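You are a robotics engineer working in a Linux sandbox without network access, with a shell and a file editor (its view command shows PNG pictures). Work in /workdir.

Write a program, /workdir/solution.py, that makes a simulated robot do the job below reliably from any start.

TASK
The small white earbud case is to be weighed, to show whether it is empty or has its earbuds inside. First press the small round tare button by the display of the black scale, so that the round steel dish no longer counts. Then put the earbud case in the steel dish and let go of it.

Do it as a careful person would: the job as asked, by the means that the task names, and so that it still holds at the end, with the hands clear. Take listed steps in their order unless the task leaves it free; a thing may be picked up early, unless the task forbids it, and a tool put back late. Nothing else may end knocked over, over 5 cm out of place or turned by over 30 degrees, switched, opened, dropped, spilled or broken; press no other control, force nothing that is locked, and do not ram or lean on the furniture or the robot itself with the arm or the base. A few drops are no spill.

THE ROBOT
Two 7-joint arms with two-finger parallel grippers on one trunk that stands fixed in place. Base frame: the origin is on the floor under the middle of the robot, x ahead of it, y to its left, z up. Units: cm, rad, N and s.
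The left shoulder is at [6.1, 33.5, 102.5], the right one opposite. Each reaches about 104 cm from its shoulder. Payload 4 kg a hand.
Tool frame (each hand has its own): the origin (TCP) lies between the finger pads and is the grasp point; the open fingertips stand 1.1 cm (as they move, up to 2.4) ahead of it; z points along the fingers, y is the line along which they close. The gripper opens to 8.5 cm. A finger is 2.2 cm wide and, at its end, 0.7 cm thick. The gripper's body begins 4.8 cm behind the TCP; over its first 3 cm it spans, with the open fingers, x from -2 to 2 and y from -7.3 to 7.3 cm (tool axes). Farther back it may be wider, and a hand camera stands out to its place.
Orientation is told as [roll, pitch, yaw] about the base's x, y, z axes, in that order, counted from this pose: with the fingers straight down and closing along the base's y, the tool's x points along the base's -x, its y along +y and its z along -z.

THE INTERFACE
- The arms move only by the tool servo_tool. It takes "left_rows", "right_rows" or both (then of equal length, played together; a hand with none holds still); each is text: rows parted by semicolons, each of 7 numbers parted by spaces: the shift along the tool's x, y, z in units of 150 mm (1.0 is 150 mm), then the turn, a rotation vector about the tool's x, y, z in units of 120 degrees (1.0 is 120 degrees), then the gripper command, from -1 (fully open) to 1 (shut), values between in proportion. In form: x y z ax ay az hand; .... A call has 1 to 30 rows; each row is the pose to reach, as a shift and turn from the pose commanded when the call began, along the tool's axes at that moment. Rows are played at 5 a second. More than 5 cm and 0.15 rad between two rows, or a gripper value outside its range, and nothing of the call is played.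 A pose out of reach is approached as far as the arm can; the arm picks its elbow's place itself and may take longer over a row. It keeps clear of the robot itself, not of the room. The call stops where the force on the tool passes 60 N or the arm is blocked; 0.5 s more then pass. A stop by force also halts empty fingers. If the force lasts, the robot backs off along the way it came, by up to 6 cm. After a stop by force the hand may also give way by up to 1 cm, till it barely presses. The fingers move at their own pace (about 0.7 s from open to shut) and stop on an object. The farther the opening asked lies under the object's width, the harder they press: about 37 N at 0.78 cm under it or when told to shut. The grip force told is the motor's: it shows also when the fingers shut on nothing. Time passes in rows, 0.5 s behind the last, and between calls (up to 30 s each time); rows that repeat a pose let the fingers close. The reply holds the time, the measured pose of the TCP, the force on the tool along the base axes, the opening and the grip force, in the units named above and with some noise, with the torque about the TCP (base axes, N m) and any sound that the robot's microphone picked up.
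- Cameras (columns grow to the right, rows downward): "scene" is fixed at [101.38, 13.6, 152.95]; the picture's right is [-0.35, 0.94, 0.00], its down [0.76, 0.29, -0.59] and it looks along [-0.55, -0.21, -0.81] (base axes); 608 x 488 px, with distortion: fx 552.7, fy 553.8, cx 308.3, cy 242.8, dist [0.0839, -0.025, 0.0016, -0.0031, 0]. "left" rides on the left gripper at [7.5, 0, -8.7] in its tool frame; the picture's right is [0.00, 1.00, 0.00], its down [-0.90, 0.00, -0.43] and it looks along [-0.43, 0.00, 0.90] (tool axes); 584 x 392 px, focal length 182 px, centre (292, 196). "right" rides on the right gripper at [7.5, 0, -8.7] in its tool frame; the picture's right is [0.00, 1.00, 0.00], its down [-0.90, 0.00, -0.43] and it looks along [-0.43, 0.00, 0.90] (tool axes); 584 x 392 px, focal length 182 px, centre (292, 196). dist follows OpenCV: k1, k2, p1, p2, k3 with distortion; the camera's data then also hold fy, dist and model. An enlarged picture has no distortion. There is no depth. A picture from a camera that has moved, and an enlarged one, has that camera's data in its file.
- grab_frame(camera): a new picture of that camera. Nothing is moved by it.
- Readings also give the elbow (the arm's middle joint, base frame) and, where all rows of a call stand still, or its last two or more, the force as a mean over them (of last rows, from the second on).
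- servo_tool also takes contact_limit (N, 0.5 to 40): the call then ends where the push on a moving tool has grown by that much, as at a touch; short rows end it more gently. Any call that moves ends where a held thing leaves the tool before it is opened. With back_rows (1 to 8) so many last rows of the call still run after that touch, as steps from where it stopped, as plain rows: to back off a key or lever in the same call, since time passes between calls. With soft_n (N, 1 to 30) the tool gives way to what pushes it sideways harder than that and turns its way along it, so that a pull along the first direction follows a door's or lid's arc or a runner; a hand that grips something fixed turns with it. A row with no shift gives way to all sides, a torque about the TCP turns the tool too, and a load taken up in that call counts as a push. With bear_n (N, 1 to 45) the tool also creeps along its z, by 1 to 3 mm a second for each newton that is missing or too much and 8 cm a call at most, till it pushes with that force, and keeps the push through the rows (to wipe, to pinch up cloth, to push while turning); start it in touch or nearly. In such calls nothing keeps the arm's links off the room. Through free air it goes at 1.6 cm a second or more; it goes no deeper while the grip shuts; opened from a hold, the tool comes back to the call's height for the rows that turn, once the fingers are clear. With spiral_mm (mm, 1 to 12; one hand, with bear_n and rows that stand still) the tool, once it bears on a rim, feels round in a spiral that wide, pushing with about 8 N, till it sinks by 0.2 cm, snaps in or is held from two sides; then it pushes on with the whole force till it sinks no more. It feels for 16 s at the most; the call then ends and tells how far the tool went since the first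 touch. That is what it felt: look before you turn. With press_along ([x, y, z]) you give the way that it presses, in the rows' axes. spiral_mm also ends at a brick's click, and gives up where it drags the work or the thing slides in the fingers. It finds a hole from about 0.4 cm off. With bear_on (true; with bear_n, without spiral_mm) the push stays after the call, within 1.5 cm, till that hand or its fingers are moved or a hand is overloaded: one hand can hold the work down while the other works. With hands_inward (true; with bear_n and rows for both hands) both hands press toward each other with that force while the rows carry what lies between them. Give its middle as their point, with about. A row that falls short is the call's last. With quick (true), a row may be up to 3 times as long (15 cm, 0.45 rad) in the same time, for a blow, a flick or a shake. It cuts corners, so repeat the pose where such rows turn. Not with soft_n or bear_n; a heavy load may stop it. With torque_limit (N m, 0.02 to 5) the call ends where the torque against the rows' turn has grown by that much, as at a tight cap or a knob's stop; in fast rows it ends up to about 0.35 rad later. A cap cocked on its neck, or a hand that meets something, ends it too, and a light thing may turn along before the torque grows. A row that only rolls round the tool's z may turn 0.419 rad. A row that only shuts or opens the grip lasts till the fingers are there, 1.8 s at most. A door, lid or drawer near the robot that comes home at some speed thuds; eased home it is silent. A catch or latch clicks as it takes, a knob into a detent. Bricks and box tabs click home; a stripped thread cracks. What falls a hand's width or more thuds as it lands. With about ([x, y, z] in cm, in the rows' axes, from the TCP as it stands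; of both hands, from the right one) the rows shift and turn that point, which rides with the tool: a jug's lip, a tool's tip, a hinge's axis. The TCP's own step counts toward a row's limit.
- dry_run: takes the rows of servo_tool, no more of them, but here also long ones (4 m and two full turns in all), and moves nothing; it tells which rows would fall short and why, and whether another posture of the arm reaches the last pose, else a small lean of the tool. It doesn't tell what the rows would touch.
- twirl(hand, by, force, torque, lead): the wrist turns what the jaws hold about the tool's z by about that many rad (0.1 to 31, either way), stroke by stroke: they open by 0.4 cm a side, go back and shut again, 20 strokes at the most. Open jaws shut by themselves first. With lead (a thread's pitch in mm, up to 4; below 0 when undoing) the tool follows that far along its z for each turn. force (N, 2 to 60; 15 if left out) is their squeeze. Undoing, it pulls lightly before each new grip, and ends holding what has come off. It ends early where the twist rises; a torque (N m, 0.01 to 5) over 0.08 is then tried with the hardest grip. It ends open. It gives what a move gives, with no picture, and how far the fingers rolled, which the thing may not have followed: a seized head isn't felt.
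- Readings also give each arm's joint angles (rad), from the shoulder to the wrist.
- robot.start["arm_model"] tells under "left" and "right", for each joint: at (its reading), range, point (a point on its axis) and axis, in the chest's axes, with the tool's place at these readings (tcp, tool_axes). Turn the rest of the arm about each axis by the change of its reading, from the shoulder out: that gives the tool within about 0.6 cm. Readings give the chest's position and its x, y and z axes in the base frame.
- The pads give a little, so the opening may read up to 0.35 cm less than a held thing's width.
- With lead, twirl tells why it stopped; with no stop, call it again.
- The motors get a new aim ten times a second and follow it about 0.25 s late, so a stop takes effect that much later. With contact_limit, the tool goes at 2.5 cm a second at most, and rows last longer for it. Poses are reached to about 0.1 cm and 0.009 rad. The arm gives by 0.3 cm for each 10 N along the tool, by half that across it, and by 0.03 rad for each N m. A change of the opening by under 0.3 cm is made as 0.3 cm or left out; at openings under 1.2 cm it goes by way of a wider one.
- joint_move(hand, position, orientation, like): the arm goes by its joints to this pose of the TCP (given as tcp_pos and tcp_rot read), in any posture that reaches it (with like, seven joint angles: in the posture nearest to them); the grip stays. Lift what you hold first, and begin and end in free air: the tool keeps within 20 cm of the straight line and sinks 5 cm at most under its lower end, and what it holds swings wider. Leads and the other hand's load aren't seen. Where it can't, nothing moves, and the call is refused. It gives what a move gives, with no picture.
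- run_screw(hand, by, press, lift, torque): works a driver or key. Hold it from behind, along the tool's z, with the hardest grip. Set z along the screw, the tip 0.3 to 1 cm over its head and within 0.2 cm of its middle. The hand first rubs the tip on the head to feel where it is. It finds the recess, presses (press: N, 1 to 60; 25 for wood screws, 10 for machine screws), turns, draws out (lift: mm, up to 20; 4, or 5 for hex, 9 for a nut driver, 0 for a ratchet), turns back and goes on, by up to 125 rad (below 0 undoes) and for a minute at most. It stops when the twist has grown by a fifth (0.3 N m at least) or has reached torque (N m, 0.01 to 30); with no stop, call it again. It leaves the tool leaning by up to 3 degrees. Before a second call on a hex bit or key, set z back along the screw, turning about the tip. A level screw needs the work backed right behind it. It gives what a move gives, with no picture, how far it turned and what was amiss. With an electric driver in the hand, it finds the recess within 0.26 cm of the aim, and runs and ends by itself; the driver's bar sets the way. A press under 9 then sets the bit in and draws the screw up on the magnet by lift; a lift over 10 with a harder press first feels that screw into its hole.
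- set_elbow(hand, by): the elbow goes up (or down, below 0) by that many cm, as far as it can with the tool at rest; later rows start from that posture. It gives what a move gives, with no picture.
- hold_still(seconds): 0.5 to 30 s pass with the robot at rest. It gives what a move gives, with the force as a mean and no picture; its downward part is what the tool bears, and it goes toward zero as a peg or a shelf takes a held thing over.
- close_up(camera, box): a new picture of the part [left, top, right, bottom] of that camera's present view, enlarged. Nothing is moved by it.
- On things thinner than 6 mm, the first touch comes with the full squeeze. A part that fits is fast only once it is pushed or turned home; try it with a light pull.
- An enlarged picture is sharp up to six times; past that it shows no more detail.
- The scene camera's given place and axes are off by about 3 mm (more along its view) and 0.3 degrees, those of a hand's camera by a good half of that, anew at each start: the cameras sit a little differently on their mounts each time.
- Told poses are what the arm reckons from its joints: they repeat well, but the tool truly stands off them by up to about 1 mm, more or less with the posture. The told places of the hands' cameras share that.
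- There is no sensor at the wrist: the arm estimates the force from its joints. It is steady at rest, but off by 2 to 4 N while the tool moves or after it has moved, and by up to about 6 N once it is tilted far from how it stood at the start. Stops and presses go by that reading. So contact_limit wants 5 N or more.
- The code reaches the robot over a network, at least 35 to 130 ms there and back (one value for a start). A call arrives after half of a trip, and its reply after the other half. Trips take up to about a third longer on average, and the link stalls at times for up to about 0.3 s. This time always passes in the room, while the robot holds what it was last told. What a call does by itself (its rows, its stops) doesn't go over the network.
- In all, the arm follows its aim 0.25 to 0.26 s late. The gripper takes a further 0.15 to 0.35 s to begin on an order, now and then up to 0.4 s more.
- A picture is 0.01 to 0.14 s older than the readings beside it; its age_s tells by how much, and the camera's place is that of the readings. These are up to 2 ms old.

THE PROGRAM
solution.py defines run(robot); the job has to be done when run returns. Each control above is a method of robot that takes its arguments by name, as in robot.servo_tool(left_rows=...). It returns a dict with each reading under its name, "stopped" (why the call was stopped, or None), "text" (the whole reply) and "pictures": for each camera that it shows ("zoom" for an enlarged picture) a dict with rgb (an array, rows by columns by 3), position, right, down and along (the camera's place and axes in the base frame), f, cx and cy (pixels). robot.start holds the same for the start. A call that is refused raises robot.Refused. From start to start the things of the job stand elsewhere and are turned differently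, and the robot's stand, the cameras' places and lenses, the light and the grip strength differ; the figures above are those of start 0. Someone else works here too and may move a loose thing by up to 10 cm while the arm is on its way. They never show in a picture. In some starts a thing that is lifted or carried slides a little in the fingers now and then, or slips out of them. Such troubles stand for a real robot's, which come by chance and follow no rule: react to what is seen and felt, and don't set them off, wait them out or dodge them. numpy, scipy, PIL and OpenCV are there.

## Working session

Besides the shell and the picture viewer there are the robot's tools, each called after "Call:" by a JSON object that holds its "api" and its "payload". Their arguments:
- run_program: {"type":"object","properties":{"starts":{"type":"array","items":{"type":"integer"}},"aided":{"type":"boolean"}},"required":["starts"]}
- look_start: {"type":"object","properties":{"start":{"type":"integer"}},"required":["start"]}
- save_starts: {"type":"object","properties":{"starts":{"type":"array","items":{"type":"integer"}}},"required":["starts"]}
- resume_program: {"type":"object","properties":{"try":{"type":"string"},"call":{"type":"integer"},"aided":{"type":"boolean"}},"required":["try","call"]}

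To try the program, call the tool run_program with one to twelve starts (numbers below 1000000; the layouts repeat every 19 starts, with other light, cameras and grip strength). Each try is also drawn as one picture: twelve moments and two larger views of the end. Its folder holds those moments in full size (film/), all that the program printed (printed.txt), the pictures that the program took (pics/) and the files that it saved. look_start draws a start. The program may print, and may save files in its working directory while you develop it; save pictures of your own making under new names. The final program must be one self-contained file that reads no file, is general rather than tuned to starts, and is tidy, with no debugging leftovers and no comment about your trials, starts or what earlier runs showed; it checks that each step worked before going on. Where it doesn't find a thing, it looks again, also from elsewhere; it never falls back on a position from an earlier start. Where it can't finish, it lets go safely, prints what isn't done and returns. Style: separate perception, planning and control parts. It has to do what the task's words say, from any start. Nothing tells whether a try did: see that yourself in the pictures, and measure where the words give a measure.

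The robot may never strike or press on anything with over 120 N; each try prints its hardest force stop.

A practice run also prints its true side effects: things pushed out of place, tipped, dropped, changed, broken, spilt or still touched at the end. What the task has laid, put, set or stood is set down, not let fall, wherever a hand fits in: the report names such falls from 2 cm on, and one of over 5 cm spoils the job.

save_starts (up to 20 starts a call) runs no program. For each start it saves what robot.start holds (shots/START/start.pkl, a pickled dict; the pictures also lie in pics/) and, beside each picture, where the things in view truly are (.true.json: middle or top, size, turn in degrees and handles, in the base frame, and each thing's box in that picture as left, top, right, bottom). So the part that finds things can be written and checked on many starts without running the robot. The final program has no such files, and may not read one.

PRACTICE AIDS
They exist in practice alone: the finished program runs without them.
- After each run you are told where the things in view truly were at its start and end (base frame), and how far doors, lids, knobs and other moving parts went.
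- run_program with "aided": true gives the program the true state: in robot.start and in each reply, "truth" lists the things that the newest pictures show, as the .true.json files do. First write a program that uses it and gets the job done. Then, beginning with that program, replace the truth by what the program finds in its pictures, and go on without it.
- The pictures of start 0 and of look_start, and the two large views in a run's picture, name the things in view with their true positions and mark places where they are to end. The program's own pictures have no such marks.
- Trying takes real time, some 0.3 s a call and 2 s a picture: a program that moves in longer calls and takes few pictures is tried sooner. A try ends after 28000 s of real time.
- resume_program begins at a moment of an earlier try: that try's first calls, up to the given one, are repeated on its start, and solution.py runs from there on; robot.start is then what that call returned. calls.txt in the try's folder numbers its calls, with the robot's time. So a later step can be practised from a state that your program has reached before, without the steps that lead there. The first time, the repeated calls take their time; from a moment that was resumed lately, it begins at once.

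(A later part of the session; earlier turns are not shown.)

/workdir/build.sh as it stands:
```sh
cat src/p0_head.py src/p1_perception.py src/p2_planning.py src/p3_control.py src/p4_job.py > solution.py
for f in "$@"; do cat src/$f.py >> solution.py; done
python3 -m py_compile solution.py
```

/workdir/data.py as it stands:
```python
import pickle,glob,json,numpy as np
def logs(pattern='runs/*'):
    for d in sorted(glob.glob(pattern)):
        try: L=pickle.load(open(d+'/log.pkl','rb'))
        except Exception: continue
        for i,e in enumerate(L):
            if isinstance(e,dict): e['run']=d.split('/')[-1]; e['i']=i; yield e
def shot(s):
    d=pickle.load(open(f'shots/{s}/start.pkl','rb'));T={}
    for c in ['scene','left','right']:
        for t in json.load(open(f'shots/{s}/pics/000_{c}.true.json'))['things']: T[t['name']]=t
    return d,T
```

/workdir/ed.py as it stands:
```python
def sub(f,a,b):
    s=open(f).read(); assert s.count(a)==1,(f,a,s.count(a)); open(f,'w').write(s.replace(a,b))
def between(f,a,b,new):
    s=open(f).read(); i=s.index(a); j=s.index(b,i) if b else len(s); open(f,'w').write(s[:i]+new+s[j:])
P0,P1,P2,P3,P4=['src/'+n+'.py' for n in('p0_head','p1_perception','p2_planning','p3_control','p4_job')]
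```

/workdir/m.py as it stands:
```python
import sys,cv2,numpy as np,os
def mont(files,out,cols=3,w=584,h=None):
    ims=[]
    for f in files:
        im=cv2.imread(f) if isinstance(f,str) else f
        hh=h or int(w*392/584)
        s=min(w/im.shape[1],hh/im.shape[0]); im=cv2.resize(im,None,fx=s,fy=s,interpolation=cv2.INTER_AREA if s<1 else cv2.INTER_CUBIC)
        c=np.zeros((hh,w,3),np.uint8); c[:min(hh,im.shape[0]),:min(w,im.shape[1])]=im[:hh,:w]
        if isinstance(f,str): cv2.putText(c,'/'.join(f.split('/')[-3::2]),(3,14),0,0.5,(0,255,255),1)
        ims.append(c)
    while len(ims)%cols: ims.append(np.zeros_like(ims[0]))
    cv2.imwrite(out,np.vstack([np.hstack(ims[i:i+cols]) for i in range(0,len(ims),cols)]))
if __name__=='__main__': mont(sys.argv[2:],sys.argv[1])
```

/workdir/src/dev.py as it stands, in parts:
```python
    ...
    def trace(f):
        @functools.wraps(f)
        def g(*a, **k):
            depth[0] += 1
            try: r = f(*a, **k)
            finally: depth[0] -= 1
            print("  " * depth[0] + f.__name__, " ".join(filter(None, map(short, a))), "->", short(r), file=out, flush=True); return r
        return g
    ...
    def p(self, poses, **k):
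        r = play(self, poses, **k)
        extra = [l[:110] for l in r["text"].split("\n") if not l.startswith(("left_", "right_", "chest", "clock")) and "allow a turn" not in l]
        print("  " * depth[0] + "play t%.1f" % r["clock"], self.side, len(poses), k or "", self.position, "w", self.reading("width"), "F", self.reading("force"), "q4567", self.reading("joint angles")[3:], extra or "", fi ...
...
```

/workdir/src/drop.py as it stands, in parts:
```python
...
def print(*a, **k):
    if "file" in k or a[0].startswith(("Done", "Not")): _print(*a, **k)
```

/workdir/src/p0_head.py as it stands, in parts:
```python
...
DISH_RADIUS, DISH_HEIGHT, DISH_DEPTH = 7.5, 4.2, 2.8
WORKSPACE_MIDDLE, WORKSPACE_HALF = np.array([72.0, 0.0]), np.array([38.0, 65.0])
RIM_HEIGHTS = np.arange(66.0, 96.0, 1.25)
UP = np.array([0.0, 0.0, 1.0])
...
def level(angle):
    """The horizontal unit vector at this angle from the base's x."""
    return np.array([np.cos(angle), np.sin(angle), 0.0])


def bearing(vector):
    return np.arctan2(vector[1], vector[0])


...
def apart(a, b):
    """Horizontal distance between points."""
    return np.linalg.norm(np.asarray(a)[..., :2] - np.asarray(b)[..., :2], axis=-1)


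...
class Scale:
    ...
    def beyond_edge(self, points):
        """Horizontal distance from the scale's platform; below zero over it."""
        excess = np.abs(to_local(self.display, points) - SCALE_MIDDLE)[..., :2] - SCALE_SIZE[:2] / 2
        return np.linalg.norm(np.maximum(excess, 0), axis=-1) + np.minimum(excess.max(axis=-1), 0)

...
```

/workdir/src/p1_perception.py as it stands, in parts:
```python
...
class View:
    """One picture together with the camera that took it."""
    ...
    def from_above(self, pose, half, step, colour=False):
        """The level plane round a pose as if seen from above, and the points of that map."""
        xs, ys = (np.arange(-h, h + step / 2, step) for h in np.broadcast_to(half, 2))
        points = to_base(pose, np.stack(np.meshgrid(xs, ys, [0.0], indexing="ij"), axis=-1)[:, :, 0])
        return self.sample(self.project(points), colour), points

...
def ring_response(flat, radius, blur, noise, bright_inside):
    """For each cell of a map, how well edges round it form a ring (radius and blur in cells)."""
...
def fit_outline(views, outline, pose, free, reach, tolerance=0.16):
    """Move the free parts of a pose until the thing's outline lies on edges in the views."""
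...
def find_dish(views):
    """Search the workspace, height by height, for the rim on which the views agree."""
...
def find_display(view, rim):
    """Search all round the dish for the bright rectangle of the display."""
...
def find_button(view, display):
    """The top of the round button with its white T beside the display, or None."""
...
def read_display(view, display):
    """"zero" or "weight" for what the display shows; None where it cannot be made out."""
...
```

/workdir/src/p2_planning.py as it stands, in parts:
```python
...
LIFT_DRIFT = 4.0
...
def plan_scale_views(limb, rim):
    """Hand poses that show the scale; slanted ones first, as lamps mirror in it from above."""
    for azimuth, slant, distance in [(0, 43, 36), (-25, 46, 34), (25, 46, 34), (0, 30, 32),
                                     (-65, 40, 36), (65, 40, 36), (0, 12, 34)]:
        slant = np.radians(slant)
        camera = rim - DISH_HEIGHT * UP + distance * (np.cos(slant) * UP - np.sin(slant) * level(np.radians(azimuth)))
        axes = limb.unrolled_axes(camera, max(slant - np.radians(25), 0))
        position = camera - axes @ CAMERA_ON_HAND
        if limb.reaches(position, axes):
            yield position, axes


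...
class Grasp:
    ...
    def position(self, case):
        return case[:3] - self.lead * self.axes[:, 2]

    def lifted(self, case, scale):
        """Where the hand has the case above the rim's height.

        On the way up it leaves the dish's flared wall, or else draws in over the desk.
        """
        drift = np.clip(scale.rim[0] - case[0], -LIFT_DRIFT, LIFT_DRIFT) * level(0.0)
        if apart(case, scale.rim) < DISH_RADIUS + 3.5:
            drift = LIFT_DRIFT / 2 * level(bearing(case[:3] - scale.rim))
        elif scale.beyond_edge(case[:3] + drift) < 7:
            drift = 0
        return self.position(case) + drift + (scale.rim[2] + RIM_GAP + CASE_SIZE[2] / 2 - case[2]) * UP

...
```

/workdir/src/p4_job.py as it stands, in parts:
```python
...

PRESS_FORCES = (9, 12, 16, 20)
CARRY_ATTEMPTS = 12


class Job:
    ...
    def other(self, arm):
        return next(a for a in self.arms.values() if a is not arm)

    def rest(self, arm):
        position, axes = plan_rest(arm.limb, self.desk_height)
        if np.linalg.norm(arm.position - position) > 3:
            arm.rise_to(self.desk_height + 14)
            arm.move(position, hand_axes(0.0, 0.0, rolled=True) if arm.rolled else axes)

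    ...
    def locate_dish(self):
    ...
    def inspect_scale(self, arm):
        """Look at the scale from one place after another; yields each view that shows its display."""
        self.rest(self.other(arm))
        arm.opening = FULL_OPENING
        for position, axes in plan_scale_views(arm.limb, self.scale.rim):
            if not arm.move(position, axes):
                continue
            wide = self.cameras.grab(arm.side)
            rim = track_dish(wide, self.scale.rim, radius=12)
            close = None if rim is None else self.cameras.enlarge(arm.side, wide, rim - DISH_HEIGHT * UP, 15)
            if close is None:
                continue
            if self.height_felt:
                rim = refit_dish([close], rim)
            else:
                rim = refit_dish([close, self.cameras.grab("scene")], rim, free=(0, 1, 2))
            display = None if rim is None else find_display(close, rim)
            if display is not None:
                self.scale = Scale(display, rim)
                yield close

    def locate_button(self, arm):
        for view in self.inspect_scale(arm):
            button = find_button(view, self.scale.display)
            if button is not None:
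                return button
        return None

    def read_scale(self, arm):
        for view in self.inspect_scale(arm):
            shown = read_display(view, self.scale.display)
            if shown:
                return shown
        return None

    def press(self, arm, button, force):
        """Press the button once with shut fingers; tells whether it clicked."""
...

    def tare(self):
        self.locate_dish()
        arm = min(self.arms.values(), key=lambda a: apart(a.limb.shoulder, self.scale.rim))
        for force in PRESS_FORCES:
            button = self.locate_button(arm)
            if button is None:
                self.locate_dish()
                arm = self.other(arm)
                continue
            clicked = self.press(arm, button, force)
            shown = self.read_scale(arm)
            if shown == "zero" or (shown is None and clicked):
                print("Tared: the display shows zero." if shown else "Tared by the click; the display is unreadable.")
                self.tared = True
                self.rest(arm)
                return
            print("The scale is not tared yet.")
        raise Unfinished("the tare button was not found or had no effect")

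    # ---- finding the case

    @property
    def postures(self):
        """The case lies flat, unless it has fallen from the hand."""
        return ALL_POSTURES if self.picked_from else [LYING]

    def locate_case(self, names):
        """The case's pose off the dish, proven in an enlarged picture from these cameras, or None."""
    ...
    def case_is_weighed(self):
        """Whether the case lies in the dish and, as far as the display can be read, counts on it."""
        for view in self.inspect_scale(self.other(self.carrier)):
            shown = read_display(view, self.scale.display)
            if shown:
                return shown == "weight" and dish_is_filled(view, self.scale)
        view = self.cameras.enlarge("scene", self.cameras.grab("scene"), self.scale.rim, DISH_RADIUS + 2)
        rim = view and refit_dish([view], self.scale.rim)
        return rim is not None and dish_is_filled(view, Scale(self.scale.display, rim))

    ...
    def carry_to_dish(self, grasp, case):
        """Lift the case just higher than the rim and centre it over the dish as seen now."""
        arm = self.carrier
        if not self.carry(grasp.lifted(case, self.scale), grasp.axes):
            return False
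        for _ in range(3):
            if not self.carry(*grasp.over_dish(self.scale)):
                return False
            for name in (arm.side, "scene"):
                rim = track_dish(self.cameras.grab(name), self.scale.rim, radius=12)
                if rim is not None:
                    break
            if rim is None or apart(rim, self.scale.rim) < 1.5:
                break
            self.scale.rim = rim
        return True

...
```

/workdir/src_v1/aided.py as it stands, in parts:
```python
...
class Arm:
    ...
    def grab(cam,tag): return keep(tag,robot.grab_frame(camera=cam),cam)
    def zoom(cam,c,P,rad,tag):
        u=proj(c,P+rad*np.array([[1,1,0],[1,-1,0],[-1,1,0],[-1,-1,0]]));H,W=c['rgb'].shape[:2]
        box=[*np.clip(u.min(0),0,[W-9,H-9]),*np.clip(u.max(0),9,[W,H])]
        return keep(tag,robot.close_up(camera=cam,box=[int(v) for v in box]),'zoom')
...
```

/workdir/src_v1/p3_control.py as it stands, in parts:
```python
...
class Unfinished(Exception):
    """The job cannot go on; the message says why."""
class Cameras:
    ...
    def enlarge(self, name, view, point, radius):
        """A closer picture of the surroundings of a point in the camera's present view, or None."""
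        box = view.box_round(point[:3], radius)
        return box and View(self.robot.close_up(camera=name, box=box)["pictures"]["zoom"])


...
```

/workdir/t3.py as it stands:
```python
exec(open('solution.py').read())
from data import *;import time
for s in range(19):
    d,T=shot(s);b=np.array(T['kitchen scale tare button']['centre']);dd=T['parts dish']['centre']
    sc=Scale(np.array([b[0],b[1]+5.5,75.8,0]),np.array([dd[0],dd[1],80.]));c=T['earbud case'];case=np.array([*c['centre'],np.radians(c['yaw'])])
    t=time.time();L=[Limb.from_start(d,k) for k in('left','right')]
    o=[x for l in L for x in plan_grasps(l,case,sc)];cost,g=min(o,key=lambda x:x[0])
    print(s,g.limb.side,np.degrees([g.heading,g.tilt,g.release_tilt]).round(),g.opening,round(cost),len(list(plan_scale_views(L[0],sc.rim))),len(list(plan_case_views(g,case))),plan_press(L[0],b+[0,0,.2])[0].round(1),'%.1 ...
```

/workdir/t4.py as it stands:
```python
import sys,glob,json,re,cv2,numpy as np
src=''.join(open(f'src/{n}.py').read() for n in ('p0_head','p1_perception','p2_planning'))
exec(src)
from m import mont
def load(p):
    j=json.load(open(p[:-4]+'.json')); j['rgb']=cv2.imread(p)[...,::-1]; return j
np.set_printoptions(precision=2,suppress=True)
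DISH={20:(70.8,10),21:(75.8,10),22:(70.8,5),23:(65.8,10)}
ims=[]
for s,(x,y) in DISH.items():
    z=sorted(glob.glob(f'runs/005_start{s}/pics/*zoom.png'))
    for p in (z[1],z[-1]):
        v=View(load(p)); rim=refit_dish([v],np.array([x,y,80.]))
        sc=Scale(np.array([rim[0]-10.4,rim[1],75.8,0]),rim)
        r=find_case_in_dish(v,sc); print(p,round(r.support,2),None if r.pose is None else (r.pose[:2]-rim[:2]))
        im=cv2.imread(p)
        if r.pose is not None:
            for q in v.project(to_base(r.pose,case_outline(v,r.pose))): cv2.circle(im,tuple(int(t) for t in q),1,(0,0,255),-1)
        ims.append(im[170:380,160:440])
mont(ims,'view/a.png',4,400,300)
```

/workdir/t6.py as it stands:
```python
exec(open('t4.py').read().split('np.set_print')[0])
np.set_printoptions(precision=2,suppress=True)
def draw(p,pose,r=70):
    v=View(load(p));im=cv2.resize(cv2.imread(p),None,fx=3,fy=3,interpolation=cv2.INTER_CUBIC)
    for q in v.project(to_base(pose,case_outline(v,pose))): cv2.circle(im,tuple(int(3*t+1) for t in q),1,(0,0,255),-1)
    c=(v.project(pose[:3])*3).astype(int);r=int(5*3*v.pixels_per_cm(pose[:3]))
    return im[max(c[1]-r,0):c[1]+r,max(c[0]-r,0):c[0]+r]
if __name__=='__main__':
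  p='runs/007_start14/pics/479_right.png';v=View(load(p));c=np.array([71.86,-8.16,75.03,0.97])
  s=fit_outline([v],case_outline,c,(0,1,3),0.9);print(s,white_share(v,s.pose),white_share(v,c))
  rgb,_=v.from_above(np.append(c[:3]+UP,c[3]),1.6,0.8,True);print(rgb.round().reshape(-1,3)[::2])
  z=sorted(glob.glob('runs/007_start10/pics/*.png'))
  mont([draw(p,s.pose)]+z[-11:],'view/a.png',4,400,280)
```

```bash
cd /workdir && python3 - <<'E'
from ed import *
between(P1,'def find_dish(views):','def find_display','''def find_dish(views, near=WORKSPACE_MIDDLE, half=WORKSPACE_HALF, heights=RIM_HEIGHTS, step=0.35):
    """Search a region, height by height, for the rim on which the views agree; its middle or None."""
    guesses = []
    for height in heights:
        total = 0
        for view in views:
            flat, points = view.from_above(np.append(near[:2], [height, 0]), half, step)
            total = total + np.maximum(ring_response(flat, (DISH_RADIUS - 0.15) / step, 1.0, 3, False), 0)
        guesses.append((total.max(), points.reshape(-1, 3)[total.argmax()]))
    return refit_dish(views, max(guesses, key=lambda entry: entry[0])[1], height_known=len(heights) == 1)


def track_dish(views, rim, height_known):
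    """Find the rim again near where it was."""
    return find_dish(views, rim, 20.0, [rim[2]] if height_known else rim[2] + np.arange(-4, 4.1, 0.5), step=0.2)


def refit_dish(views, rim, height_known):
    free = (0, 1) if height_known else (0, 1, 2)
    seen = fit_outline(views, rim_outline, np.append(rim, 0), free, reach=1.0, tolerance=0.3)
    return seen.pose[:3] if seen.support > 0.45 else None


''')
E
cat > t10.py <<'E'
from t6 import *
import time
def key(p): return int(p.split('/')[-1].split('_')[0])
LAY={}
from data import shot
for s in range(19): LAY[s]=np.array([*shot(s)[1]['parts dish']['centre'][:2],80.])
if __name__=='__main__':
 for d in sorted(glob.glob('runs/00[5679]_*')):
    s=int(d.split('start')[1]);true=LAY[s%19];P=sorted(glob.glob(d+'/pics/*.png'),key=key)
    wide=View(load(P[3]));scene=View(load(d+'/pics/000_scene.png'));o=[]
    r0=find_dish([View(load(p)) for p in P[:3]])
    for dz in (-3,-1,0,2.2):
        r=track_dish([wide,scene],true+[1,-1,dz],False);o.append('  None   ' if r is None else '%.1f %4.1f'%(apart(r,true),r[2]-80))
    for dz in (-.6,-.3,.3,.6):
        r=track_dish([wide],true+[1,-1,dz],True);o.append('None' if r is None else '%.1f'%apart(r,true))
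    print(d[5:].ljust(12),'%.1f %4.1f |'%(apart(r0,true),r0[2]-80),' | '.join(o))
E
python3 t10.py
```

```text
005_start20  0.2  0.0 | 0.2  0.1 | 0.2  0.1 | 0.2  0.1 | 0.2  0.1 | 0.3 | 0.1 | 0.3 | 0.6
005_start21  0.4 -0.3 | 0.4 -0.3 | 0.4 -0.3 | 0.4 -0.3 | 0.4 -0.3 | 0.6 | 0.4 | 0.6 | 0.8
005_start22  0.1  0.1 | 0.1  0.1 | 0.1  0.1 | 0.1  0.1 | 0.1  0.1 | 0.5 | 0.4 | 0.2 | 0.4
005_start23  0.6  0.2 | 0.5  0.3 | 0.5  0.3 | 0.5  0.3 | 0.5  0.3 | 0.4 | 0.2 | 0.2 | 0.5
006_start24  0.7 -0.3 | 0.8 -0.0 | 0.8 -0.0 | 0.8 -0.0 | 0.8 -0.0 | 0.8 | 0.5 | 0.4 | 0.6
006_start25  0.5 -0.2 | 0.5 -0.2 | 0.5 -0.2 | 0.5 -0.2 | 0.5 -0.2 | 0.9 | 0.6 | 0.2 | 0.3
006_start26  0.2 -0.1 | 0.2 -0.1 | 0.2 -0.1 | 0.2 -0.1 | 0.2 -0.1 | 0.3 | 0.1 | 0.3 | 0.6
006_start27  0.4 -0.0 | 0.4 -0.0 | 0.4 -0.0 | 0.4 -0.0 | 0.4 -0.0 | 0.5 | 0.3 | 0.1 | 0.4
006_start28  0.4 -0.0 | 0.4  0.0 | 0.4  0.0 | 0.4  0.0 | 0.4  0.0 | 0.4 | 0.2 | 0.4 | 0.7
006_start29  0.3 -0.1 | 0.3 -0.1 | 0.3 -0.1 | 0.3 -0.1 | 0.3 -0.1 | 0.2 | 0.1 | 0.4 | 0.6
006_start30  0.1 -0.2 | 0.1 -0.1 | 0.1 -0.1 | 0.1 -0.1 | 0.1 -0.1 | 0.5 | 0.3 | 0.3 | 0.5
006_start31  0.3 -0.1 | 0.2  0.0 | 0.2  0.0 | 0.2  0.0 | 0.2  0.0 | 0.5 | 0.3 | 0.2 | 0.5
006_start32  0.1  0.1 | 0.1  0.1 | 0.1  0.1 | 0.1  0.1 | 0.1  0.1 | 0.4 | 0.2 | 0.3 | 0.6
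006_start33  0.2 -0.2 | 0.2 -0.1 | 0.2 -0.1 | 0.2 -0.1 | 0.2 -0.1 | 0.5 | 0.2 | 0.3 | 0.6
006_start34  0.2 -0.2 | 0.1  0.1 | 0.1  0.1 | 0.1  0.1 | 0.1  0.1 | 0.5 | 0.3 | 0.3 | 0.5
006_start35  0.6  0.2 | 0.6  0.2 | 0.6  0.2 | 0.6  0.2 | 0.6  0.2 | 0.7 | 0.5 | 0.3 | 0.4
007_start10  0.5  0.0 | 0.5  0.2 | 0.5  0.2 | 0.5  0.2 | 0.5  0.2 | 0.7 | 0.5 | 0.1 | 0.2
007_start14  0.5  0.0 | 0.3  0.3 | 0.3  0.3 | 0.3  0.3 | 0.3  0.3 | 0.4 | 0.3 | 0.4 | 0.7
007_start16  0.4  0.1 | 0.4  0.3 | 0.4  0.3 | 0.4  0.3 | 0.4  0.3 | 0.5 | 0.4 | 0.5 | 0.6
007_start2   0.5 -0.9 | 0.7 -0.2 | 0.7 -0.2 | 0.7 -0.2 | 0.7 -0.2 | 0.4 | 0.2 | 0.4 | 0.6
007_start5   0.3 -0.3 | 0.3 -0.3 | 0.3 -0.3 | 0.3 -0.3 | 0.3 -0.3 | 0.4 | 0.2 | 0.4 | 0.6
007_start9   0.8  0.1 | 0.7  0.3 | 0.7  0.3 | 0.7  0.3 | 0.7  0.3 | 0.6 | 0.4 | 0.2 | 0.4
009_start1   0.3  0.3 | 0.3  0.4 | 0.3  0.4 | 0.3  0.4 | 0.3  0.4 | 0.5 | 0.3 | 0.3 | 0.5
009_start13  0.1 -0.5 | 0.2 -0.4 | 0.2 -0.4 | 0.2 -0.4 | 0.2 -0.4 | 0.3 | 0.2 | 0.4 | 0.7
009_start14  0.5  0.0 | 0.3  0.3 | 0.3  0.3 | 0.3  0.3 | 0.3  0.3 | 0.4 | 0.3 | 0.4 | 0.7
009_start2   0.5 -0.9 | 0.7 -0.2 | 0.7 -0.2 | 0.7 -0.2 | 0.7 -0.2 | 0.4 | 0.2 | 0.3 | 0.6
009_start5   0.3 -0.3 | 0.3 -0.3 | 0.3 -0.3 | 0.3 -0.3 | 0.3 -0.3 | 0.4 | 0.2 | 0.3 | 0.6
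009_start9   0.8  0.1 | 0.7  0.3 | 0.7  0.3 | 0.7  0.3 | 0.7  0.3 | 0.6 | 0.4 | 0.2 | 0.4
```

```bash
cd /workdir && python3 - <<'E'
from ed import *
between(P4,'''            wide = self.cameras.grab(arm.side)
            rim = track_dish''','''            display = None if rim''','''            wide = self.cameras.grab(arm.side)
            others = [] if self.height_felt else [self.cameras.grab("scene")]
            rim = track_dish([wide, *others], self.scale.rim, self.height_felt)
            close = None if rim is None else self.cameras.enlarge(arm.side, wide, rim - DISH_HEIGHT * UP, 15)
            rim = close and refit_dish([close, *others], rim, self.height_felt)
''')
sub(P4,'refit_dish([view], self.scale.rim)','refit_dish([view], self.scale.rim, height_known=True)')
sub(P4,'track_dish(self.cameras.grab(name), self.scale.rim, radius=12)','track_dish([self.cameras.grab(name)], self.scale.rim, height_known=True)')
between(P4,'    def tare(self):','    # ---- finding the case','''    def tare(self):
        self.locate_dish()
        arm = min(self.arms.values(), key=lambda a: apart(a.limb.shoulder, self.scale.rim))
        force = FIRST_PRESS
        for _ in range(TARE_ATTEMPTS):
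            button = self.locate_button(arm)
            if button is None:
                self.rest(arm)
                self.locate_dish()
                arm = self.other(arm)
                continue
            clicked = self.press(arm, button, force)
            shown = self.read_scale(arm)
            if shown == "zero" or (shown is None and clicked):
                print("Tared: the display shows zero." if shown else "Tared by the click; the display is unreadable.")
                self.tared = True
                self.rest(arm)
                return
            print("The scale is not tared yet.")
            force = min(force + 3, HARDEST_PRESS)
        raise Unfinished("the tare button was not found or had no effect")

''')
sub(P4,'''PRESS_FORCES = (9, 12, 16, 20)
CARRY_ATTEMPTS = 12
''','''FIRST_PRESS, HARDEST_PRESS = 9, 18      # N
TARE_ATTEMPTS, CARRY_ATTEMPTS = 6, 30
''')
between(P2,'''        On the way up it leaves''','''        return self.position(case) + drift''','''        On the way up it draws in over the desk, and keeps off the dish's flared wall.
        """
        drift = np.clip(scale.rim[0] - case[0], -LIFT_DRIFT, LIFT_DRIFT) * level(0.0)
        if scale.beyond_edge(case[:3]) < 6:
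            away = level(bearing(case[:3] - scale.rim))
            drift += max(1.5 - drift @ away, 0) * away
''')
E
cat > t11.py <<'E'
from t10 import *
d='runs/009_start2';P=sorted(glob.glob(d+'/pics/*.png'),key=key)[3:24];true=LAY[2];scene=View(load(d+'/pics/000_scene.png'));F=[]
for p in P:
    if 'scene' in p: continue
    v=View(load(p));r=track_dish([v,scene],true+[1,-1,-2.6],False)
    dp=None if r is None else find_display(v,r);b=None if dp is None else find_button(v,dp)
    print(p[-14:],v.position,None if r is None else r-true,dp,b,None if dp is None else read_display(v,dp));F.append(p)
mont(F[:12],'view/a.png',4,400,270)
E
python3 t11.py
```

```text
s/004_left.png [ 50.86   9.85 101.31] [-0.09 -0.72 -0.21] [65.63 10.01 75.59 -0.  ] [65.53  4.51 75.89] weight
s/006_left.png [53.36 20.27 98.61] [-0.14 -0.64 -0.3 ] [65.59  9.9  75.5  -0.01] [65.52  4.36 75.8 ] weight
s/008_left.png [53.35 -0.59 98.65] [-0.06 -0.77 -0.14] [65.61 10.06 75.66 -0.01] [65.53  4.56 75.96] weight
s/011_left.png [ 59.37   9.99 102.65] [-0.15 -0.62 -0.34] None None None
s/012_zoom.png [ 59.37   9.97 102.66] [ 0.06 -0.02 -0.11] None None None
s/015_left.png [ 65.73  30.8  102.69] [-0.18 -0.49 -0.45] None None None
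s/016_zoom.png [ 65.73  30.79 102.68] [ 0.13 -0.21 -0.34] None None None
s/019_left.png [ 65.73  30.79 102.7 ] [-0.18 -0.5  -0.44] None None None
/020_right.png [ 37.82 -37.7  111.81] [-0.04 -0.82 -0.11] None None None
/024_right.png [50.25 11.35 99.5 ] [-0.14 -0.64 -0.31] [65.51 10.18 75.49 -0.  ] [65.45  4.68 75.79] weight
/026_right.png [52.57  0.97 96.77] [-0.13 -0.66 -0.29] [65.48 10.22 75.51 -0.  ] [65.43  4.72 75.81] weight
/028_right.png [ 64.93  -9.64 100.75] [ 0.   -0.84  0.08] [65.4   9.97 75.88 -0.  ] [65.4   4.51 76.18] weight
s/030_left.png [ 37.91  37.51 110.26] [-0.09 -0.7  -0.22] [65.6   9.53 75.58 -0.01] [65.56  4.03 75.88] weight
/031_right.png [ 64.93  -9.65 100.78] [-0.   -0.83  0.05] [65.41 10.   75.85 -0.  ] [65.4   4.54 76.15] weight
s/035_left.png [ 51.34   9.9  102.39] [-0.1  -0.7  -0.23] [65.57 10.01 75.57  0.  ] [65.53  4.51 75.87] weight
s/036_zoom.png [ 51.34   9.91 102.39] [ 0.06 -0.03 -0.1 ] [65.52 10.01 75.7  -0.  ] [65.46  4.55 76.  ] weight
```

View /workdir/view/a.png

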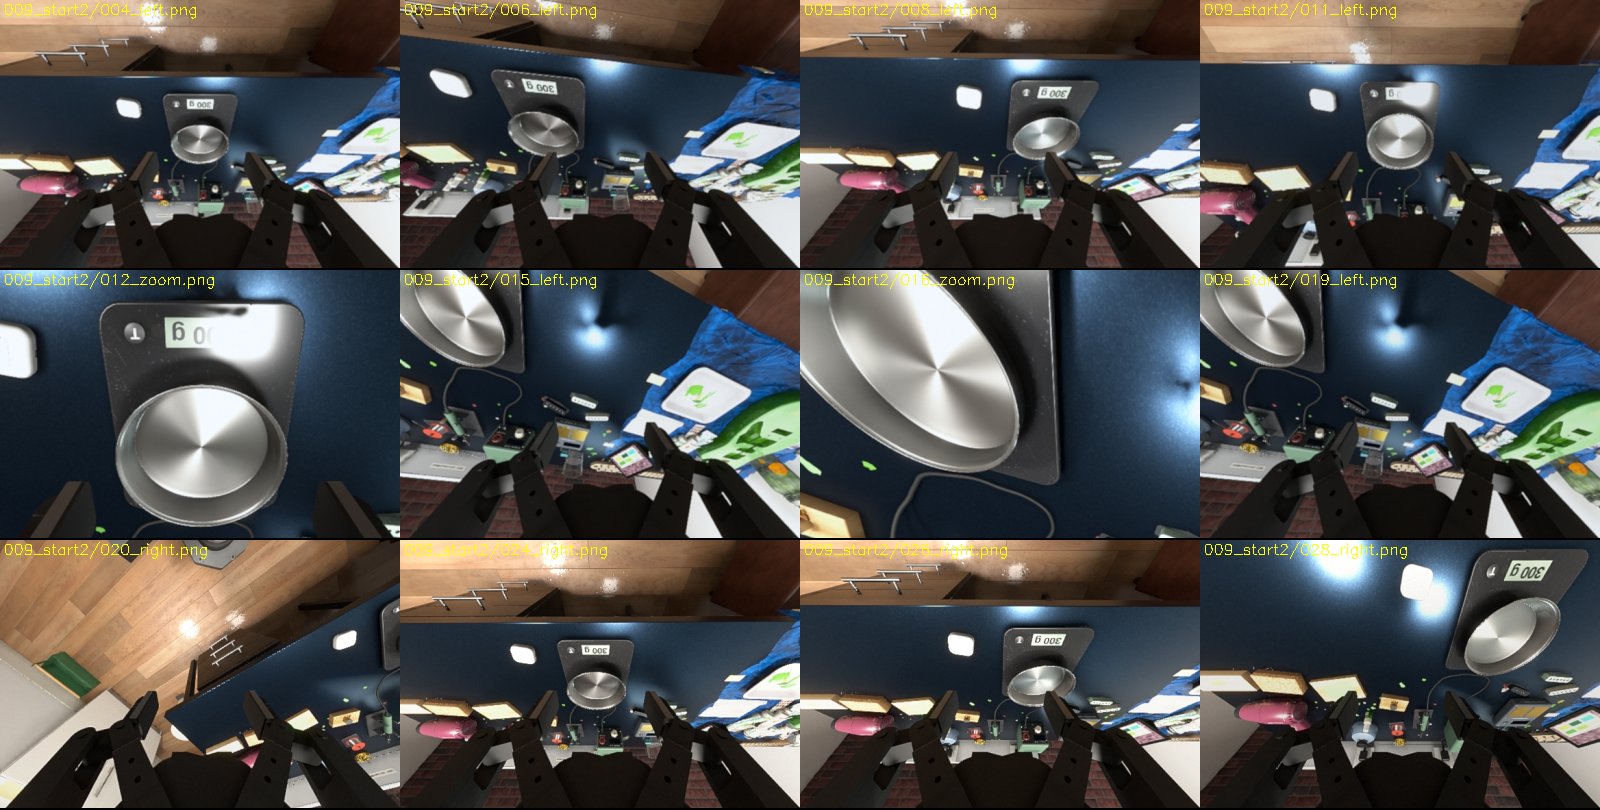

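```bash
cd /workdir && python3 - <<'E'
from ed import *
sub(P2,'''[(0, 43, 36), (-25, 46, 34), (25, 46, 34), (0, 30, 32),
                                     (-65, 40, 36), (65, 40, 36), (0, 12, 34)]''','''[(0, 43, 36), (-25, 46, 34), (25, 46, 34), (0, 52, 40),
                                     (-45, 40, 36), (45, 40, 36), (0, 30, 32), (0, 12, 34)]''')
E
sh build.sh dev && python3 t3.py | cut -c1-60 | paste - - ; cat > chk.py <<'E'
import sys,glob,re
from m import mont
def key(p): return int(p.split('/')[-1].split('_')[0])
D=sorted(glob.glob(sys.argv[1]),key=lambda d:int(d.split('start')[1]))
mont([sorted(glob.glob(d+'/pics/*zoom.png'),key=key)[-1] for d in D],'view/a.png',6,260,180)
for d in D:
    try: T=open(d+'/trace.txt').read().split('\n')
    except: continue
    for l in T:
        if re.search(r'-> (None|False)|out of reach|blocked|thud',l) and not re.search(r'^ *(pick|carry_to_dish|still_there) ',l): print(d[5:],re.sub(r'q4567 \[[^]]*\]','',l.strip())[:170])
    C=[l.split('-> [')[1].split(']')[0].split()[:2] for l in T if 'look_down_on' in l and 'None' not in l]
    S=[l for l in T if 'left the tool' in l]
    if len(C)>1: print(d[5:],'slips',len(S),'case at',' '.join('(%.1f,%.1f)'%tuple(map(float,c)) for c in C))
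E
```

```text
0 right [-8. 18. 18.] 7.6 -40 6 4 [65.4 -0.5 78.4] 0.3s	1 right [-34.  15.  15.] 7.6 -37 7 4 [60.4  4.5 78.4] 0.2s
2 left [-11.  12.  12.] 7.6 -44 6 4 [65.4  4.5 78.4] 0.3s	3 right [-20.  10.  10.] 7.6 -48 7 4 [60.4 -0.5 78.4] 0.3s
4 right [-39.   7.   7.] 7.6 -44 8 4 [55.4  4.5 78.4] 0.2s	5 right [ 2. 10. 10.] 7.6 -51 7 4 [60.4 -0.5 78.4] 0.2s
6 right [11.  7.  7.] 7.6 -55 8 4 [55.4  4.5 78.4] 0.2s	7 right [ 4. 32. 32.] 7.6 -28 6 4 [65.4 -0.5 78.4] 0.1s
8 right [24. 10. 10.] 7.6 -51 7 4 [60.4 -0.5 78.4] 0.3s	9 right [47. 18. 18.] 7.6 -35 6 4 [65.4 -0.5 78.4] 0.2s
10 right [-5. 20. 20.] 7.6 -40 7 4 [60.4  9.5 78.4] 0.3s	11 right [-29.  10.  10.] 7.6 -45 7 4 [60.4 -0.5 78.4] 0.2s
12 right [49. 28. 28.] 7.6 -24 7 4 [65.4  9.5 78.4] 0.2s	13 right [-9. 18. 18.] 7.6 -43 6 4 [65.4 -0.5 78.4] 0.2s
14 right [7. 2. 2.] 7.6 -57 7 4 [55.4 -0.5 78.4] 0.2s	15 right [ 9. 20. 20.] 7.6 -31 6 4 [65.4 -0.5 78.4] 0.2s
16 right [10. 22. 22.] 7.6 -39 6 4 [65.4  4.5 78.4] 0.3s	17 right [34. 12. 12.] 7.6 -46 7 4 [55.4 -0.5 78.4] 0.2s
18 right [14. 28. 28.] 7.6 -33 7 4 [65.4  9.5 78.4] 0.2s	
```

Call:
{"api": "run_program", "payload": {"starts": [36,37,38,39,40,41,42,45,46,50,52,56]}}

```text
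start 36: the program ran to its end; ended at 104 s after 76 calls; force stops 0; side effects: none; picture: runs/010_start36/film.png
truly, at the start (base frame, cm): kitchen scale tare button middle [55.4, -0.5, 75.9], slid to -0.0 (shut 0.0, open 0.2); earbud case middle [80.3, -12.0, 75.0], turned 34.0 degrees; parts dish middle [65.8, 5.0, 77.9], turned -90.0 degrees; kitchen scale middle [64.0, 5.0, 74.9], turned -90.0 degrees; mint spare pickup middle [78.2, 29.0, 74.9], turned -96.0 degrees
truly, at the end (base frame, cm): kitchen scale tare button middle [55.4, -0.5, 75.9], slid to -0.0 (shut 0.0, open 0.2); earbud case middle [65.6, 4.8, 78.2], turned 32.0 degrees; parts dish middle [65.8, 5.0, 77.9], turned -90.0 degrees; white foam tray middle [66.5, 60.0, 75.1], turned -93.0 degrees
truly, parts that move: kitchen scale tare button slides from 0 (shut) to 2 (open) mm: -0 at the start, -0 to 1.5 on the way, -0 at the end; soldering station power button slides from 0 (shut) to 2 (open) mm: -0 at the start, -0 to -0 on the way, -0 at the end; temperature dial turns from 0 (shut) to 270 (open) degrees: 135 at the start, 135 to 135 on the way, 135 at the end; tester power button slides from 0 (shut) to 2 (open) mm: -0 at the start, -0 to -0 on the way, -0 at the end
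Tared: the display shows zero.
The case slipped out of the fingers.
Looking for the case again.
The case slipped out of the fingers.
Looking for the case again.
Done: the earbud case lies in the dish of the tared scale.

start 37: the program ran to its end; ended at 72 s after 43 calls; force stops 0; side effects: none; picture: runs/010_start37/film.png
truly, at the start (base frame, cm): kitchen scale tare button middle [65.4, 9.5, 75.9], slid to -0.0 (shut 0.0, open 0.2); earbud case middle [67.3, -10.7, 75.0], turned -76.0 degrees; parts dish middle [75.8, 15.0, 77.9], turned -90.0 degrees
truly, at the end (base frame, cm): kitchen scale tare button middle [65.4, 9.5, 75.9], slid to -0.0 (shut 0.0, open 0.2); earbud case middle [76.0, 15.0, 78.2], turned -54.0 degrees; parts dish middle [75.8, 15.0, 77.9], turned -90.0 degrees
truly, parts that move: kitchen scale tare button slides from 0 (shut) to 2 (open) mm: -0 at the start, -0 to 1.5 on the way, -0 at the end; soldering station power button slides from 0 (shut) to 2 (open) mm: -0 at the start, -0 to -0 on the way, -0 at the end; temperature dial turns from 0 (shut) to 270 (open) degrees: 135 at the start, 135 to 135 on the way, 135 at the end; top desk drawer unit drawer slides from 0 (shut) to 455 (open) mm: 0 at the start, 0 to 0 on the way, 0 at the end
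Tared: the display shows zero.
Done: the earbud case lies in the dish of the tared scale.

start 38: the program ran to its end; ended at 83 s after 55 calls; force stops 0; side effects: none; picture: runs/010_start38/film.png
truly, at the start (base frame, cm): kitchen scale tare button middle [65.4, -0.5, 75.9], slid to -0.0 (shut 0.0, open 0.2); earbud case middle [63.8, -20.1, 75.0], turned -8.0 degrees; parts dish middle [75.8, 5.0, 77.9], turned -90.0 degrees
truly, at the end (base frame, cm): kitchen scale tare button middle [65.4, -0.5, 75.9], slid to -0.0 (shut 0.0, open 0.2); earbud case middle [75.6, 4.8, 78.2], turned 28.0 degrees; parts dish middle [75.8, 5.0, 77.9], turned -90.0 degrees
truly, parts that move: kitchen scale tare button slides from 0 (shut) to 2 (open) mm: -0 at the start, -0 to 1.5 on the way, -0 at the end; soldering station power button slides from 0 (shut) to 2 (open) mm: -0 at the start, -0 to -0 on the way, -0 at the end; temperature dial turns from 0 (shut) to 270 (open) degrees: 135 at the start, 135 to 135 on the way, 135 at the end; top desk drawer unit drawer slides from 0 (shut) to 455 (open) mm: 0 at the start, 0 to 0 on the way, 0 at the end
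Tared: the display shows zero.
Looking for the case again.
Done: the earbud case lies in the dish of the tared scale.

start 39: the program ran to its end; ended at 120 s after 76 calls; force stops 0; side effects: none; picture: runs/010_start39/film.png
truly, at the start (base frame, cm): kitchen scale tare button middle [60.4, 4.5, 75.9], slid to -0.0 (shut 0.0, open 0.2); earbud case middle [60.1, -24.6, 75.0], turned -34.0 degrees; parts dish middle [70.8, 10.0, 77.9], turned -90.0 degrees; kitchen scale middle [69.0, 10.0, 74.9], turned -90.0 degrees
truly, at the end (base frame, cm): kitchen scale tare button middle [60.4, 4.5, 75.9], slid to -0.0 (shut 0.0, open 0.2); earbud case middle [71.6, 7.7, 78.2], turned -9.0 degrees; parts dish middle [70.8, 10.0, 77.9], turned -90.0 degrees
truly, parts that move: kitchen scale tare button slides from 0 (shut) to 2 (open) mm: -0 at the start, -0 to 1.6 on the way, -0 at the end; soldering station power button slides from 0 (shut) to 2 (open) mm: -0 at the start, -0 to -0 on the way, -0 at the end; temperature dial turns from 0 (shut) to 270 (open) degrees: 135 at the start, 135 to 135 on the way, 135 at the end; top desk drawer unit drawer slides from 0 (shut) to 455 (open) mm: 0 at the start, 0 to 0 on the way, 0 at the end
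Tared: the display shows zero.
The case slipped out of the fingers.
Looking for the case again.
The case slipped out of the fingers.
Looking for the case again.
The case slipped out of the fingers.
Done: the earbud case lies in the dish of the tared scale.

start 40: the program ran to its end; ended at 71 s after 42 calls; force stops 0; side effects: none; picture: runs/010_start40/film.png
truly, at the start (base frame, cm): kitchen scale tare button middle [65.4, 4.5, 75.9], slid to -0.0 (shut 0.0, open 0.2); earbud case middle [67.0, -7.1, 75.0], turned -101.0 degrees; parts dish middle [75.8, 10.0, 77.9], turned -90.0 degrees; kitchen scale middle [74.0, 10.0, 74.9], turned -90.0 degrees
truly, at the end (base frame, cm): kitchen scale tare button middle [65.4, 4.5, 75.9], slid to -0.0 (shut 0.0, open 0.2); earbud case middle [76.1, 10.0, 78.2], turned -108.0 degrees; parts dish middle [75.8, 10.0, 77.9], turned -90.0 degrees
truly, parts that move: kitchen scale tare button slides from 0 (shut) to 2 (open) mm: -0 at the start, -0 to 1.5 on the way, -0 at the end; soldering station power button slides from 0 (shut) to 2 (open) mm: -0 at the start, -0 to -0 on the way, -0 at the end; temperature dial turns from 0 (shut) to 270 (open) degrees: 135 at the start, 135 to 135 on the way, 135 at the end; top desk drawer unit drawer slides from 0 (shut) to 455 (open) mm: 0 at the start, 0 to 0 on the way, 0 at the end
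Tared: the display shows zero.
Done: the earbud case lies in the dish of the tared scale.

start 41: the program ran to its end; ended at 71 s after 43 calls; force stops 0; side effects: none; picture: runs/010_start41/film.png
truly, at the start (base frame, cm): kitchen scale tare button middle [60.4, -0.5, 75.9], slid to -0.0 (shut 0.0, open 0.2); earbud case middle [59.1, -34.4, 75.0], turned -110.0 degrees; parts dish middle [70.8, 5.0, 77.9], turned -90.0 degrees; kitchen scale middle [69.0, 5.0, 74.9], turned -90.0 degrees
truly, at the end (base frame, cm): kitchen scale tare button middle [60.4, -0.5, 75.9], slid to -0.0 (shut 0.0, open 0.2); earbud case middle [70.9, 4.8, 78.2], turned -59.0 degrees; parts dish middle [70.8, 5.0, 77.9], turned -90.0 degrees; white foam tray middle [71.5, 60.0, 75.1], turned -93.0 degrees
truly, parts that move: kitchen scale tare button slides from 0 (shut) to 2 (open) mm: -0 at the start, -0 to 1.4 on the way, -0 at the end; soldering station power button slides from 0 (shut) to 2 (open) mm: -0 at the start, -0 to -0 on the way, -0 at the end; temperature dial turns from 0 (shut) to 270 (open) degrees: 135 at the start, 135 to 135 on the way, 135 at the end; top desk drawer unit drawer slides from 0 (shut) to 455 (open) mm: 0 at the start, 0 to 0 on the way, 0 at the end
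Tared: the display shows zero.
Done: the earbud case lies in the dish of the tared scale.

start 42: the program ran to its end; ended at 126 s after 119 calls; force stops 0; side effects: earbud case on the floor; picture: runs/010_start42/film.png
truly, at the start (base frame, cm): kitchen scale tare button middle [55.4, 4.5, 75.9], slid to -0.0 (shut 0.0, open 0.2); earbud case middle [53.7, -28.6, 75.0], turned -129.0 degrees; parts dish middle [65.8, 10.0, 77.9], turned -90.0 degrees; kitchen scale middle [64.0, 10.0, 74.9], turned -90.0 degrees; mint spare pickup middle [78.2, 34.0, 74.9], turned -96.0 degrees; black spare pickup middle [83.2, 26.6, 74.9], turned -114.0 degrees; soldering iron lead middle [84.3, 8.4, 74.8]
truly, at the end (base frame, cm): kitchen scale tare button middle [55.4, 4.5, 75.9], slid to -0.0 (shut 0.0, open 0.2); earbud case middle [-18.3, -27.5, 2.3], turned -26.0 degrees; parts dish middle [65.8, 10.0, 77.9], turned -90.0 degrees; white foam tray middle [66.5, 65.0, 75.1], turned -93.0 degrees
truly, parts that move: kitchen scale tare button slides from 0 (shut) to 2 (open) mm: -0 at the start, -0 to 1.6 on the way, -0 at the end; soldering station power button slides from 0 (shut) to 2 (open) mm: -0 at the start, -0 to -0 on the way, -0 at the end; temperature dial turns from 0 (shut) to 270 (open) degrees: 135 at the start, 135 to 135 on the way, 135 at the end; top desk drawer unit drawer slides from 0 (shut) to 455 (open) mm: 0 at the start, 0 to 0 on the way, 0 at the end; tester power button slides from 0 (shut) to 2 (open) mm: -0 at the start, -0 to -0 on the way, -0 at the end; dryer switch slides from 0 (shut) to 24 (open) mm: 0 at the start, 0 to 0 on the way, 0 at the end
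Tared: the display shows zero.
Looking for the case again.
The case slipped out of the fingers.
Looking for the case again.
Not done: putting the case in the dish (the earbud case was not found).

start 45: the program ran to its end; ended at 71 s after 42 calls; force stops 0; side effects: none; picture: runs/010_start45/film.png
truly, at the start (base frame, cm): kitchen scale tare button middle [65.4, -0.5, 75.9], slid to -0.0 (shut 0.0, open 0.2); earbud case middle [91.6, -13.1, 75.0], turned -86.0 degrees; parts dish middle [75.8, 5.0, 77.9], turned -90.0 degrees; kitchen scale middle [74.0, 5.0, 74.9], turned -90.0 degrees
truly, at the end (base frame, cm): kitchen scale tare button middle [65.4, -0.5, 75.9], slid to -0.0 (shut 0.0, open 0.2); earbud case middle [75.8, 4.9, 78.2], turned -62.0 degrees; parts dish middle [75.8, 5.0, 77.9], turned -90.0 degrees
truly, parts that move: kitchen scale tare button slides from 0 (shut) to 2 (open) mm: -0 at the start, -0 to 1.5 on the way, -0 at the end; soldering station power button slides from 0 (shut) to 2 (open) mm: -0 at the start, -0 to -0 on the way, -0 at the end; temperature dial turns from 0 (shut) to 270 (open) degrees: 135 at the start, 135 to 135 on the way, 135 at the end
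Tared: the display shows zero.
Done: the earbud case lies in the dish of the tared scale.

start 46: the program ran to its end; ended at 135 s after 83 calls; force stops 0; side effects: none; picture: runs/010_start46/film.png
truly, at the start (base frame, cm): kitchen scale tare button middle [60.4, -0.5, 75.9], slid to -0.0 (shut 0.0, open 0.2); earbud case middle [57.6, -18.6, 75.0], turned 24.0 degrees; parts dish middle [70.8, 5.0, 77.9], turned -90.0 degrees; kitchen scale middle [69.0, 5.0, 74.9], turned -90.0 degrees
truly, at the end (base frame, cm): kitchen scale tare button middle [60.4, -0.5, 75.9], slid to -0.0 (shut 0.0, open 0.2); earbud case middle [70.8, 5.4, 78.2], turned 130.0 degrees; parts dish middle [70.8, 5.0, 77.9], turned -90.0 degrees; white foam tray middle [71.5, 60.0, 75.1], turned -93.0 degrees
truly, parts that move: kitchen scale tare button slides from 0 (shut) to 2 (open) mm: -0 at the start, -0 to 1.6 on the way, -0 at the end; soldering station power button slides from 0 (shut) to 2 (open) mm: -0 at the start, -0 to -0 on the way, -0 at the end; temperature dial turns from 0 (shut) to 270 (open) degrees: 135 at the start, 135 to 135 on the way, 135 at the end; top desk drawer unit drawer slides from 0 (shut) to 455 (open) mm: 0 at the start, 0 to 0 on the way, 0 at the end
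Tared: the display shows zero.
The case slipped out of the fingers.
Looking for the case again.
The case slipped out of the fingers.
Looking for the case again.
Done: the earbud case lies in the dish of the tared scale.

start 50: the program ran to its end; ended at 71 s after 42 calls; force stops 0; side effects: none; picture: runs/010_start50/film.png
truly, at the start (base frame, cm): kitchen scale tare button middle [65.4, 9.5, 75.9], slid to -0.0 (shut 0.0, open 0.2); earbud case middle [80.4, -26.7, 75.0], turned -131.0 degrees; parts dish middle [75.8, 15.0, 77.9], turned -90.0 degrees
truly, at the end (base frame, cm): kitchen scale tare button middle [65.4, 9.5, 75.9], slid to -0.0 (shut 0.0, open 0.2); earbud case middle [76.2, 15.0, 78.2], turned -146.0 degrees; parts dish middle [75.8, 15.0, 77.9], turned -90.0 degrees
truly, parts that move: kitchen scale tare button slides from 0 (shut) to 2 (open) mm: -0 at the start, -0 to 1.4 on the way, -0 at the end; soldering station power button slides from 0 (shut) to 2 (open) mm: -0 at the start, -0 to -0 on the way, -0 at the end; temperature dial turns from 0 (shut) to 270 (open) degrees: 135 at the start, 135 to 135 on the way, 135 at the end; top desk drawer unit drawer slides from 0 (shut) to 455 (open) mm: 0 at the start, 0 to 0 on the way, 0 at the end; middle desk drawer unit drawer slides from 0 (shut) to 455 (open) mm: 0 at the start, 0 to 0 on the way, 0 at the end
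Tared: the display shows zero.
Done: the earbud case lies in the dish of the tared scale.

start 52: the program ran to its end; ended at 153 s after 112 calls; force stops 0; side effects: none; picture: runs/010_start52/film.png
truly, at the start (base frame, cm): kitchen scale tare button middle [55.4, -0.5, 75.9], slid to -0.0 (shut 0.0, open 0.2); earbud case middle [54.1, -36.4, 75.0], turned -83.0 degrees; parts dish middle [65.8, 5.0, 77.9], turned -90.0 degrees; kitchen scale middle [64.0, 5.0, 74.9], turned -90.0 degrees; mint spare pickup middle [78.2, 29.0, 74.9], turned -96.0 degrees; black spare pickup middle [83.2, 21.6, 74.9], turned -114.0 degrees; soldering iron lead middle [84.3, 3.4, 74.8]
truly, at the end (base frame, cm): kitchen scale tare button middle [55.4, -0.5, 75.9], slid to -0.0 (shut 0.0, open 0.2); earbud case middle [66.1, 5.0, 78.2], turned 33.0 degrees; parts dish middle [65.8, 5.0, 77.9], turned -90.0 degrees; white foam tray middle [66.5, 60.0, 75.1], turned -93.0 degrees
truly, parts that move: kitchen scale tare button slides from 0 (shut) to 2 (open) mm: -0 at the start, -0 to 1.5 on the way, -0 at the end; soldering station power button slides from 0 (shut) to 2 (open) mm: -0 at the start, -0 to -0 on the way, -0 at the end; temperature dial turns from 0 (shut) to 270 (open) degrees: 135 at the start, 135 to 135 on the way, 135 at the end; top desk drawer unit drawer slides from 0 (shut) to 455 (open) mm: 0 at the start, 0 to 0 on the way, 0 at the end; middle desk drawer unit drawer slides from 0 (shut) to 455 (open) mm: 0 at the start, 0 to 0 on the way, 0 at the end
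Tared: the display shows zero.
The case slipped out of the fingers.
Looking for the case again.
The case slipped out of the fingers.
Looking for the case again.
The case slipped out of the fingers.
Looking for the case again.
The case slipped out of the fingers.
Looking for the case again.
Done: the earbud case lies in the dish of the tared scale.

start 56: the program ran to its end; ended at 78 s after 54 calls; force stops 0; side effects: none; picture: runs/010_start56/film.png
truly, at the start (base frame, cm): kitchen scale tare button middle [65.4, 9.5, 75.9], slid to -0.0 (shut 0.0, open 0.2); earbud case middle [67.3, -10.7, 75.0], turned -76.0 degrees; parts dish middle [75.8, 15.0, 77.9], turned -90.0 degrees
truly, at the end (base frame, cm): kitchen scale tare button middle [65.4, 9.5, 75.9], slid to -0.0 (shut 0.0, open 0.2); earbud case middle [75.5, 14.9, 78.2], turned -55.0 degrees; parts dish middle [75.8, 15.0, 77.9], turned -90.0 degrees
truly, parts that move: kitchen scale tare button slides from 0 (shut) to 2 (open) mm: -0 at the start, -0 to 1.4 on the way, -0 at the end; soldering station power button slides from 0 (shut) to 2 (open) mm: -0 at the start, -0 to -0 on the way, -0 at the end; temperature dial turns from 0 (shut) to 270 (open) degrees: 135 at the start, 135 to 135 on the way, 135 at the end; top desk drawer unit drawer slides from 0 (shut) to 455 (open) mm: 0 at the start, 0 to 0 on the way, 0 at the end
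Tared: the display shows zero.
Looking for the case again.
Done: the earbud case lies in the dish of the tared scale.
```

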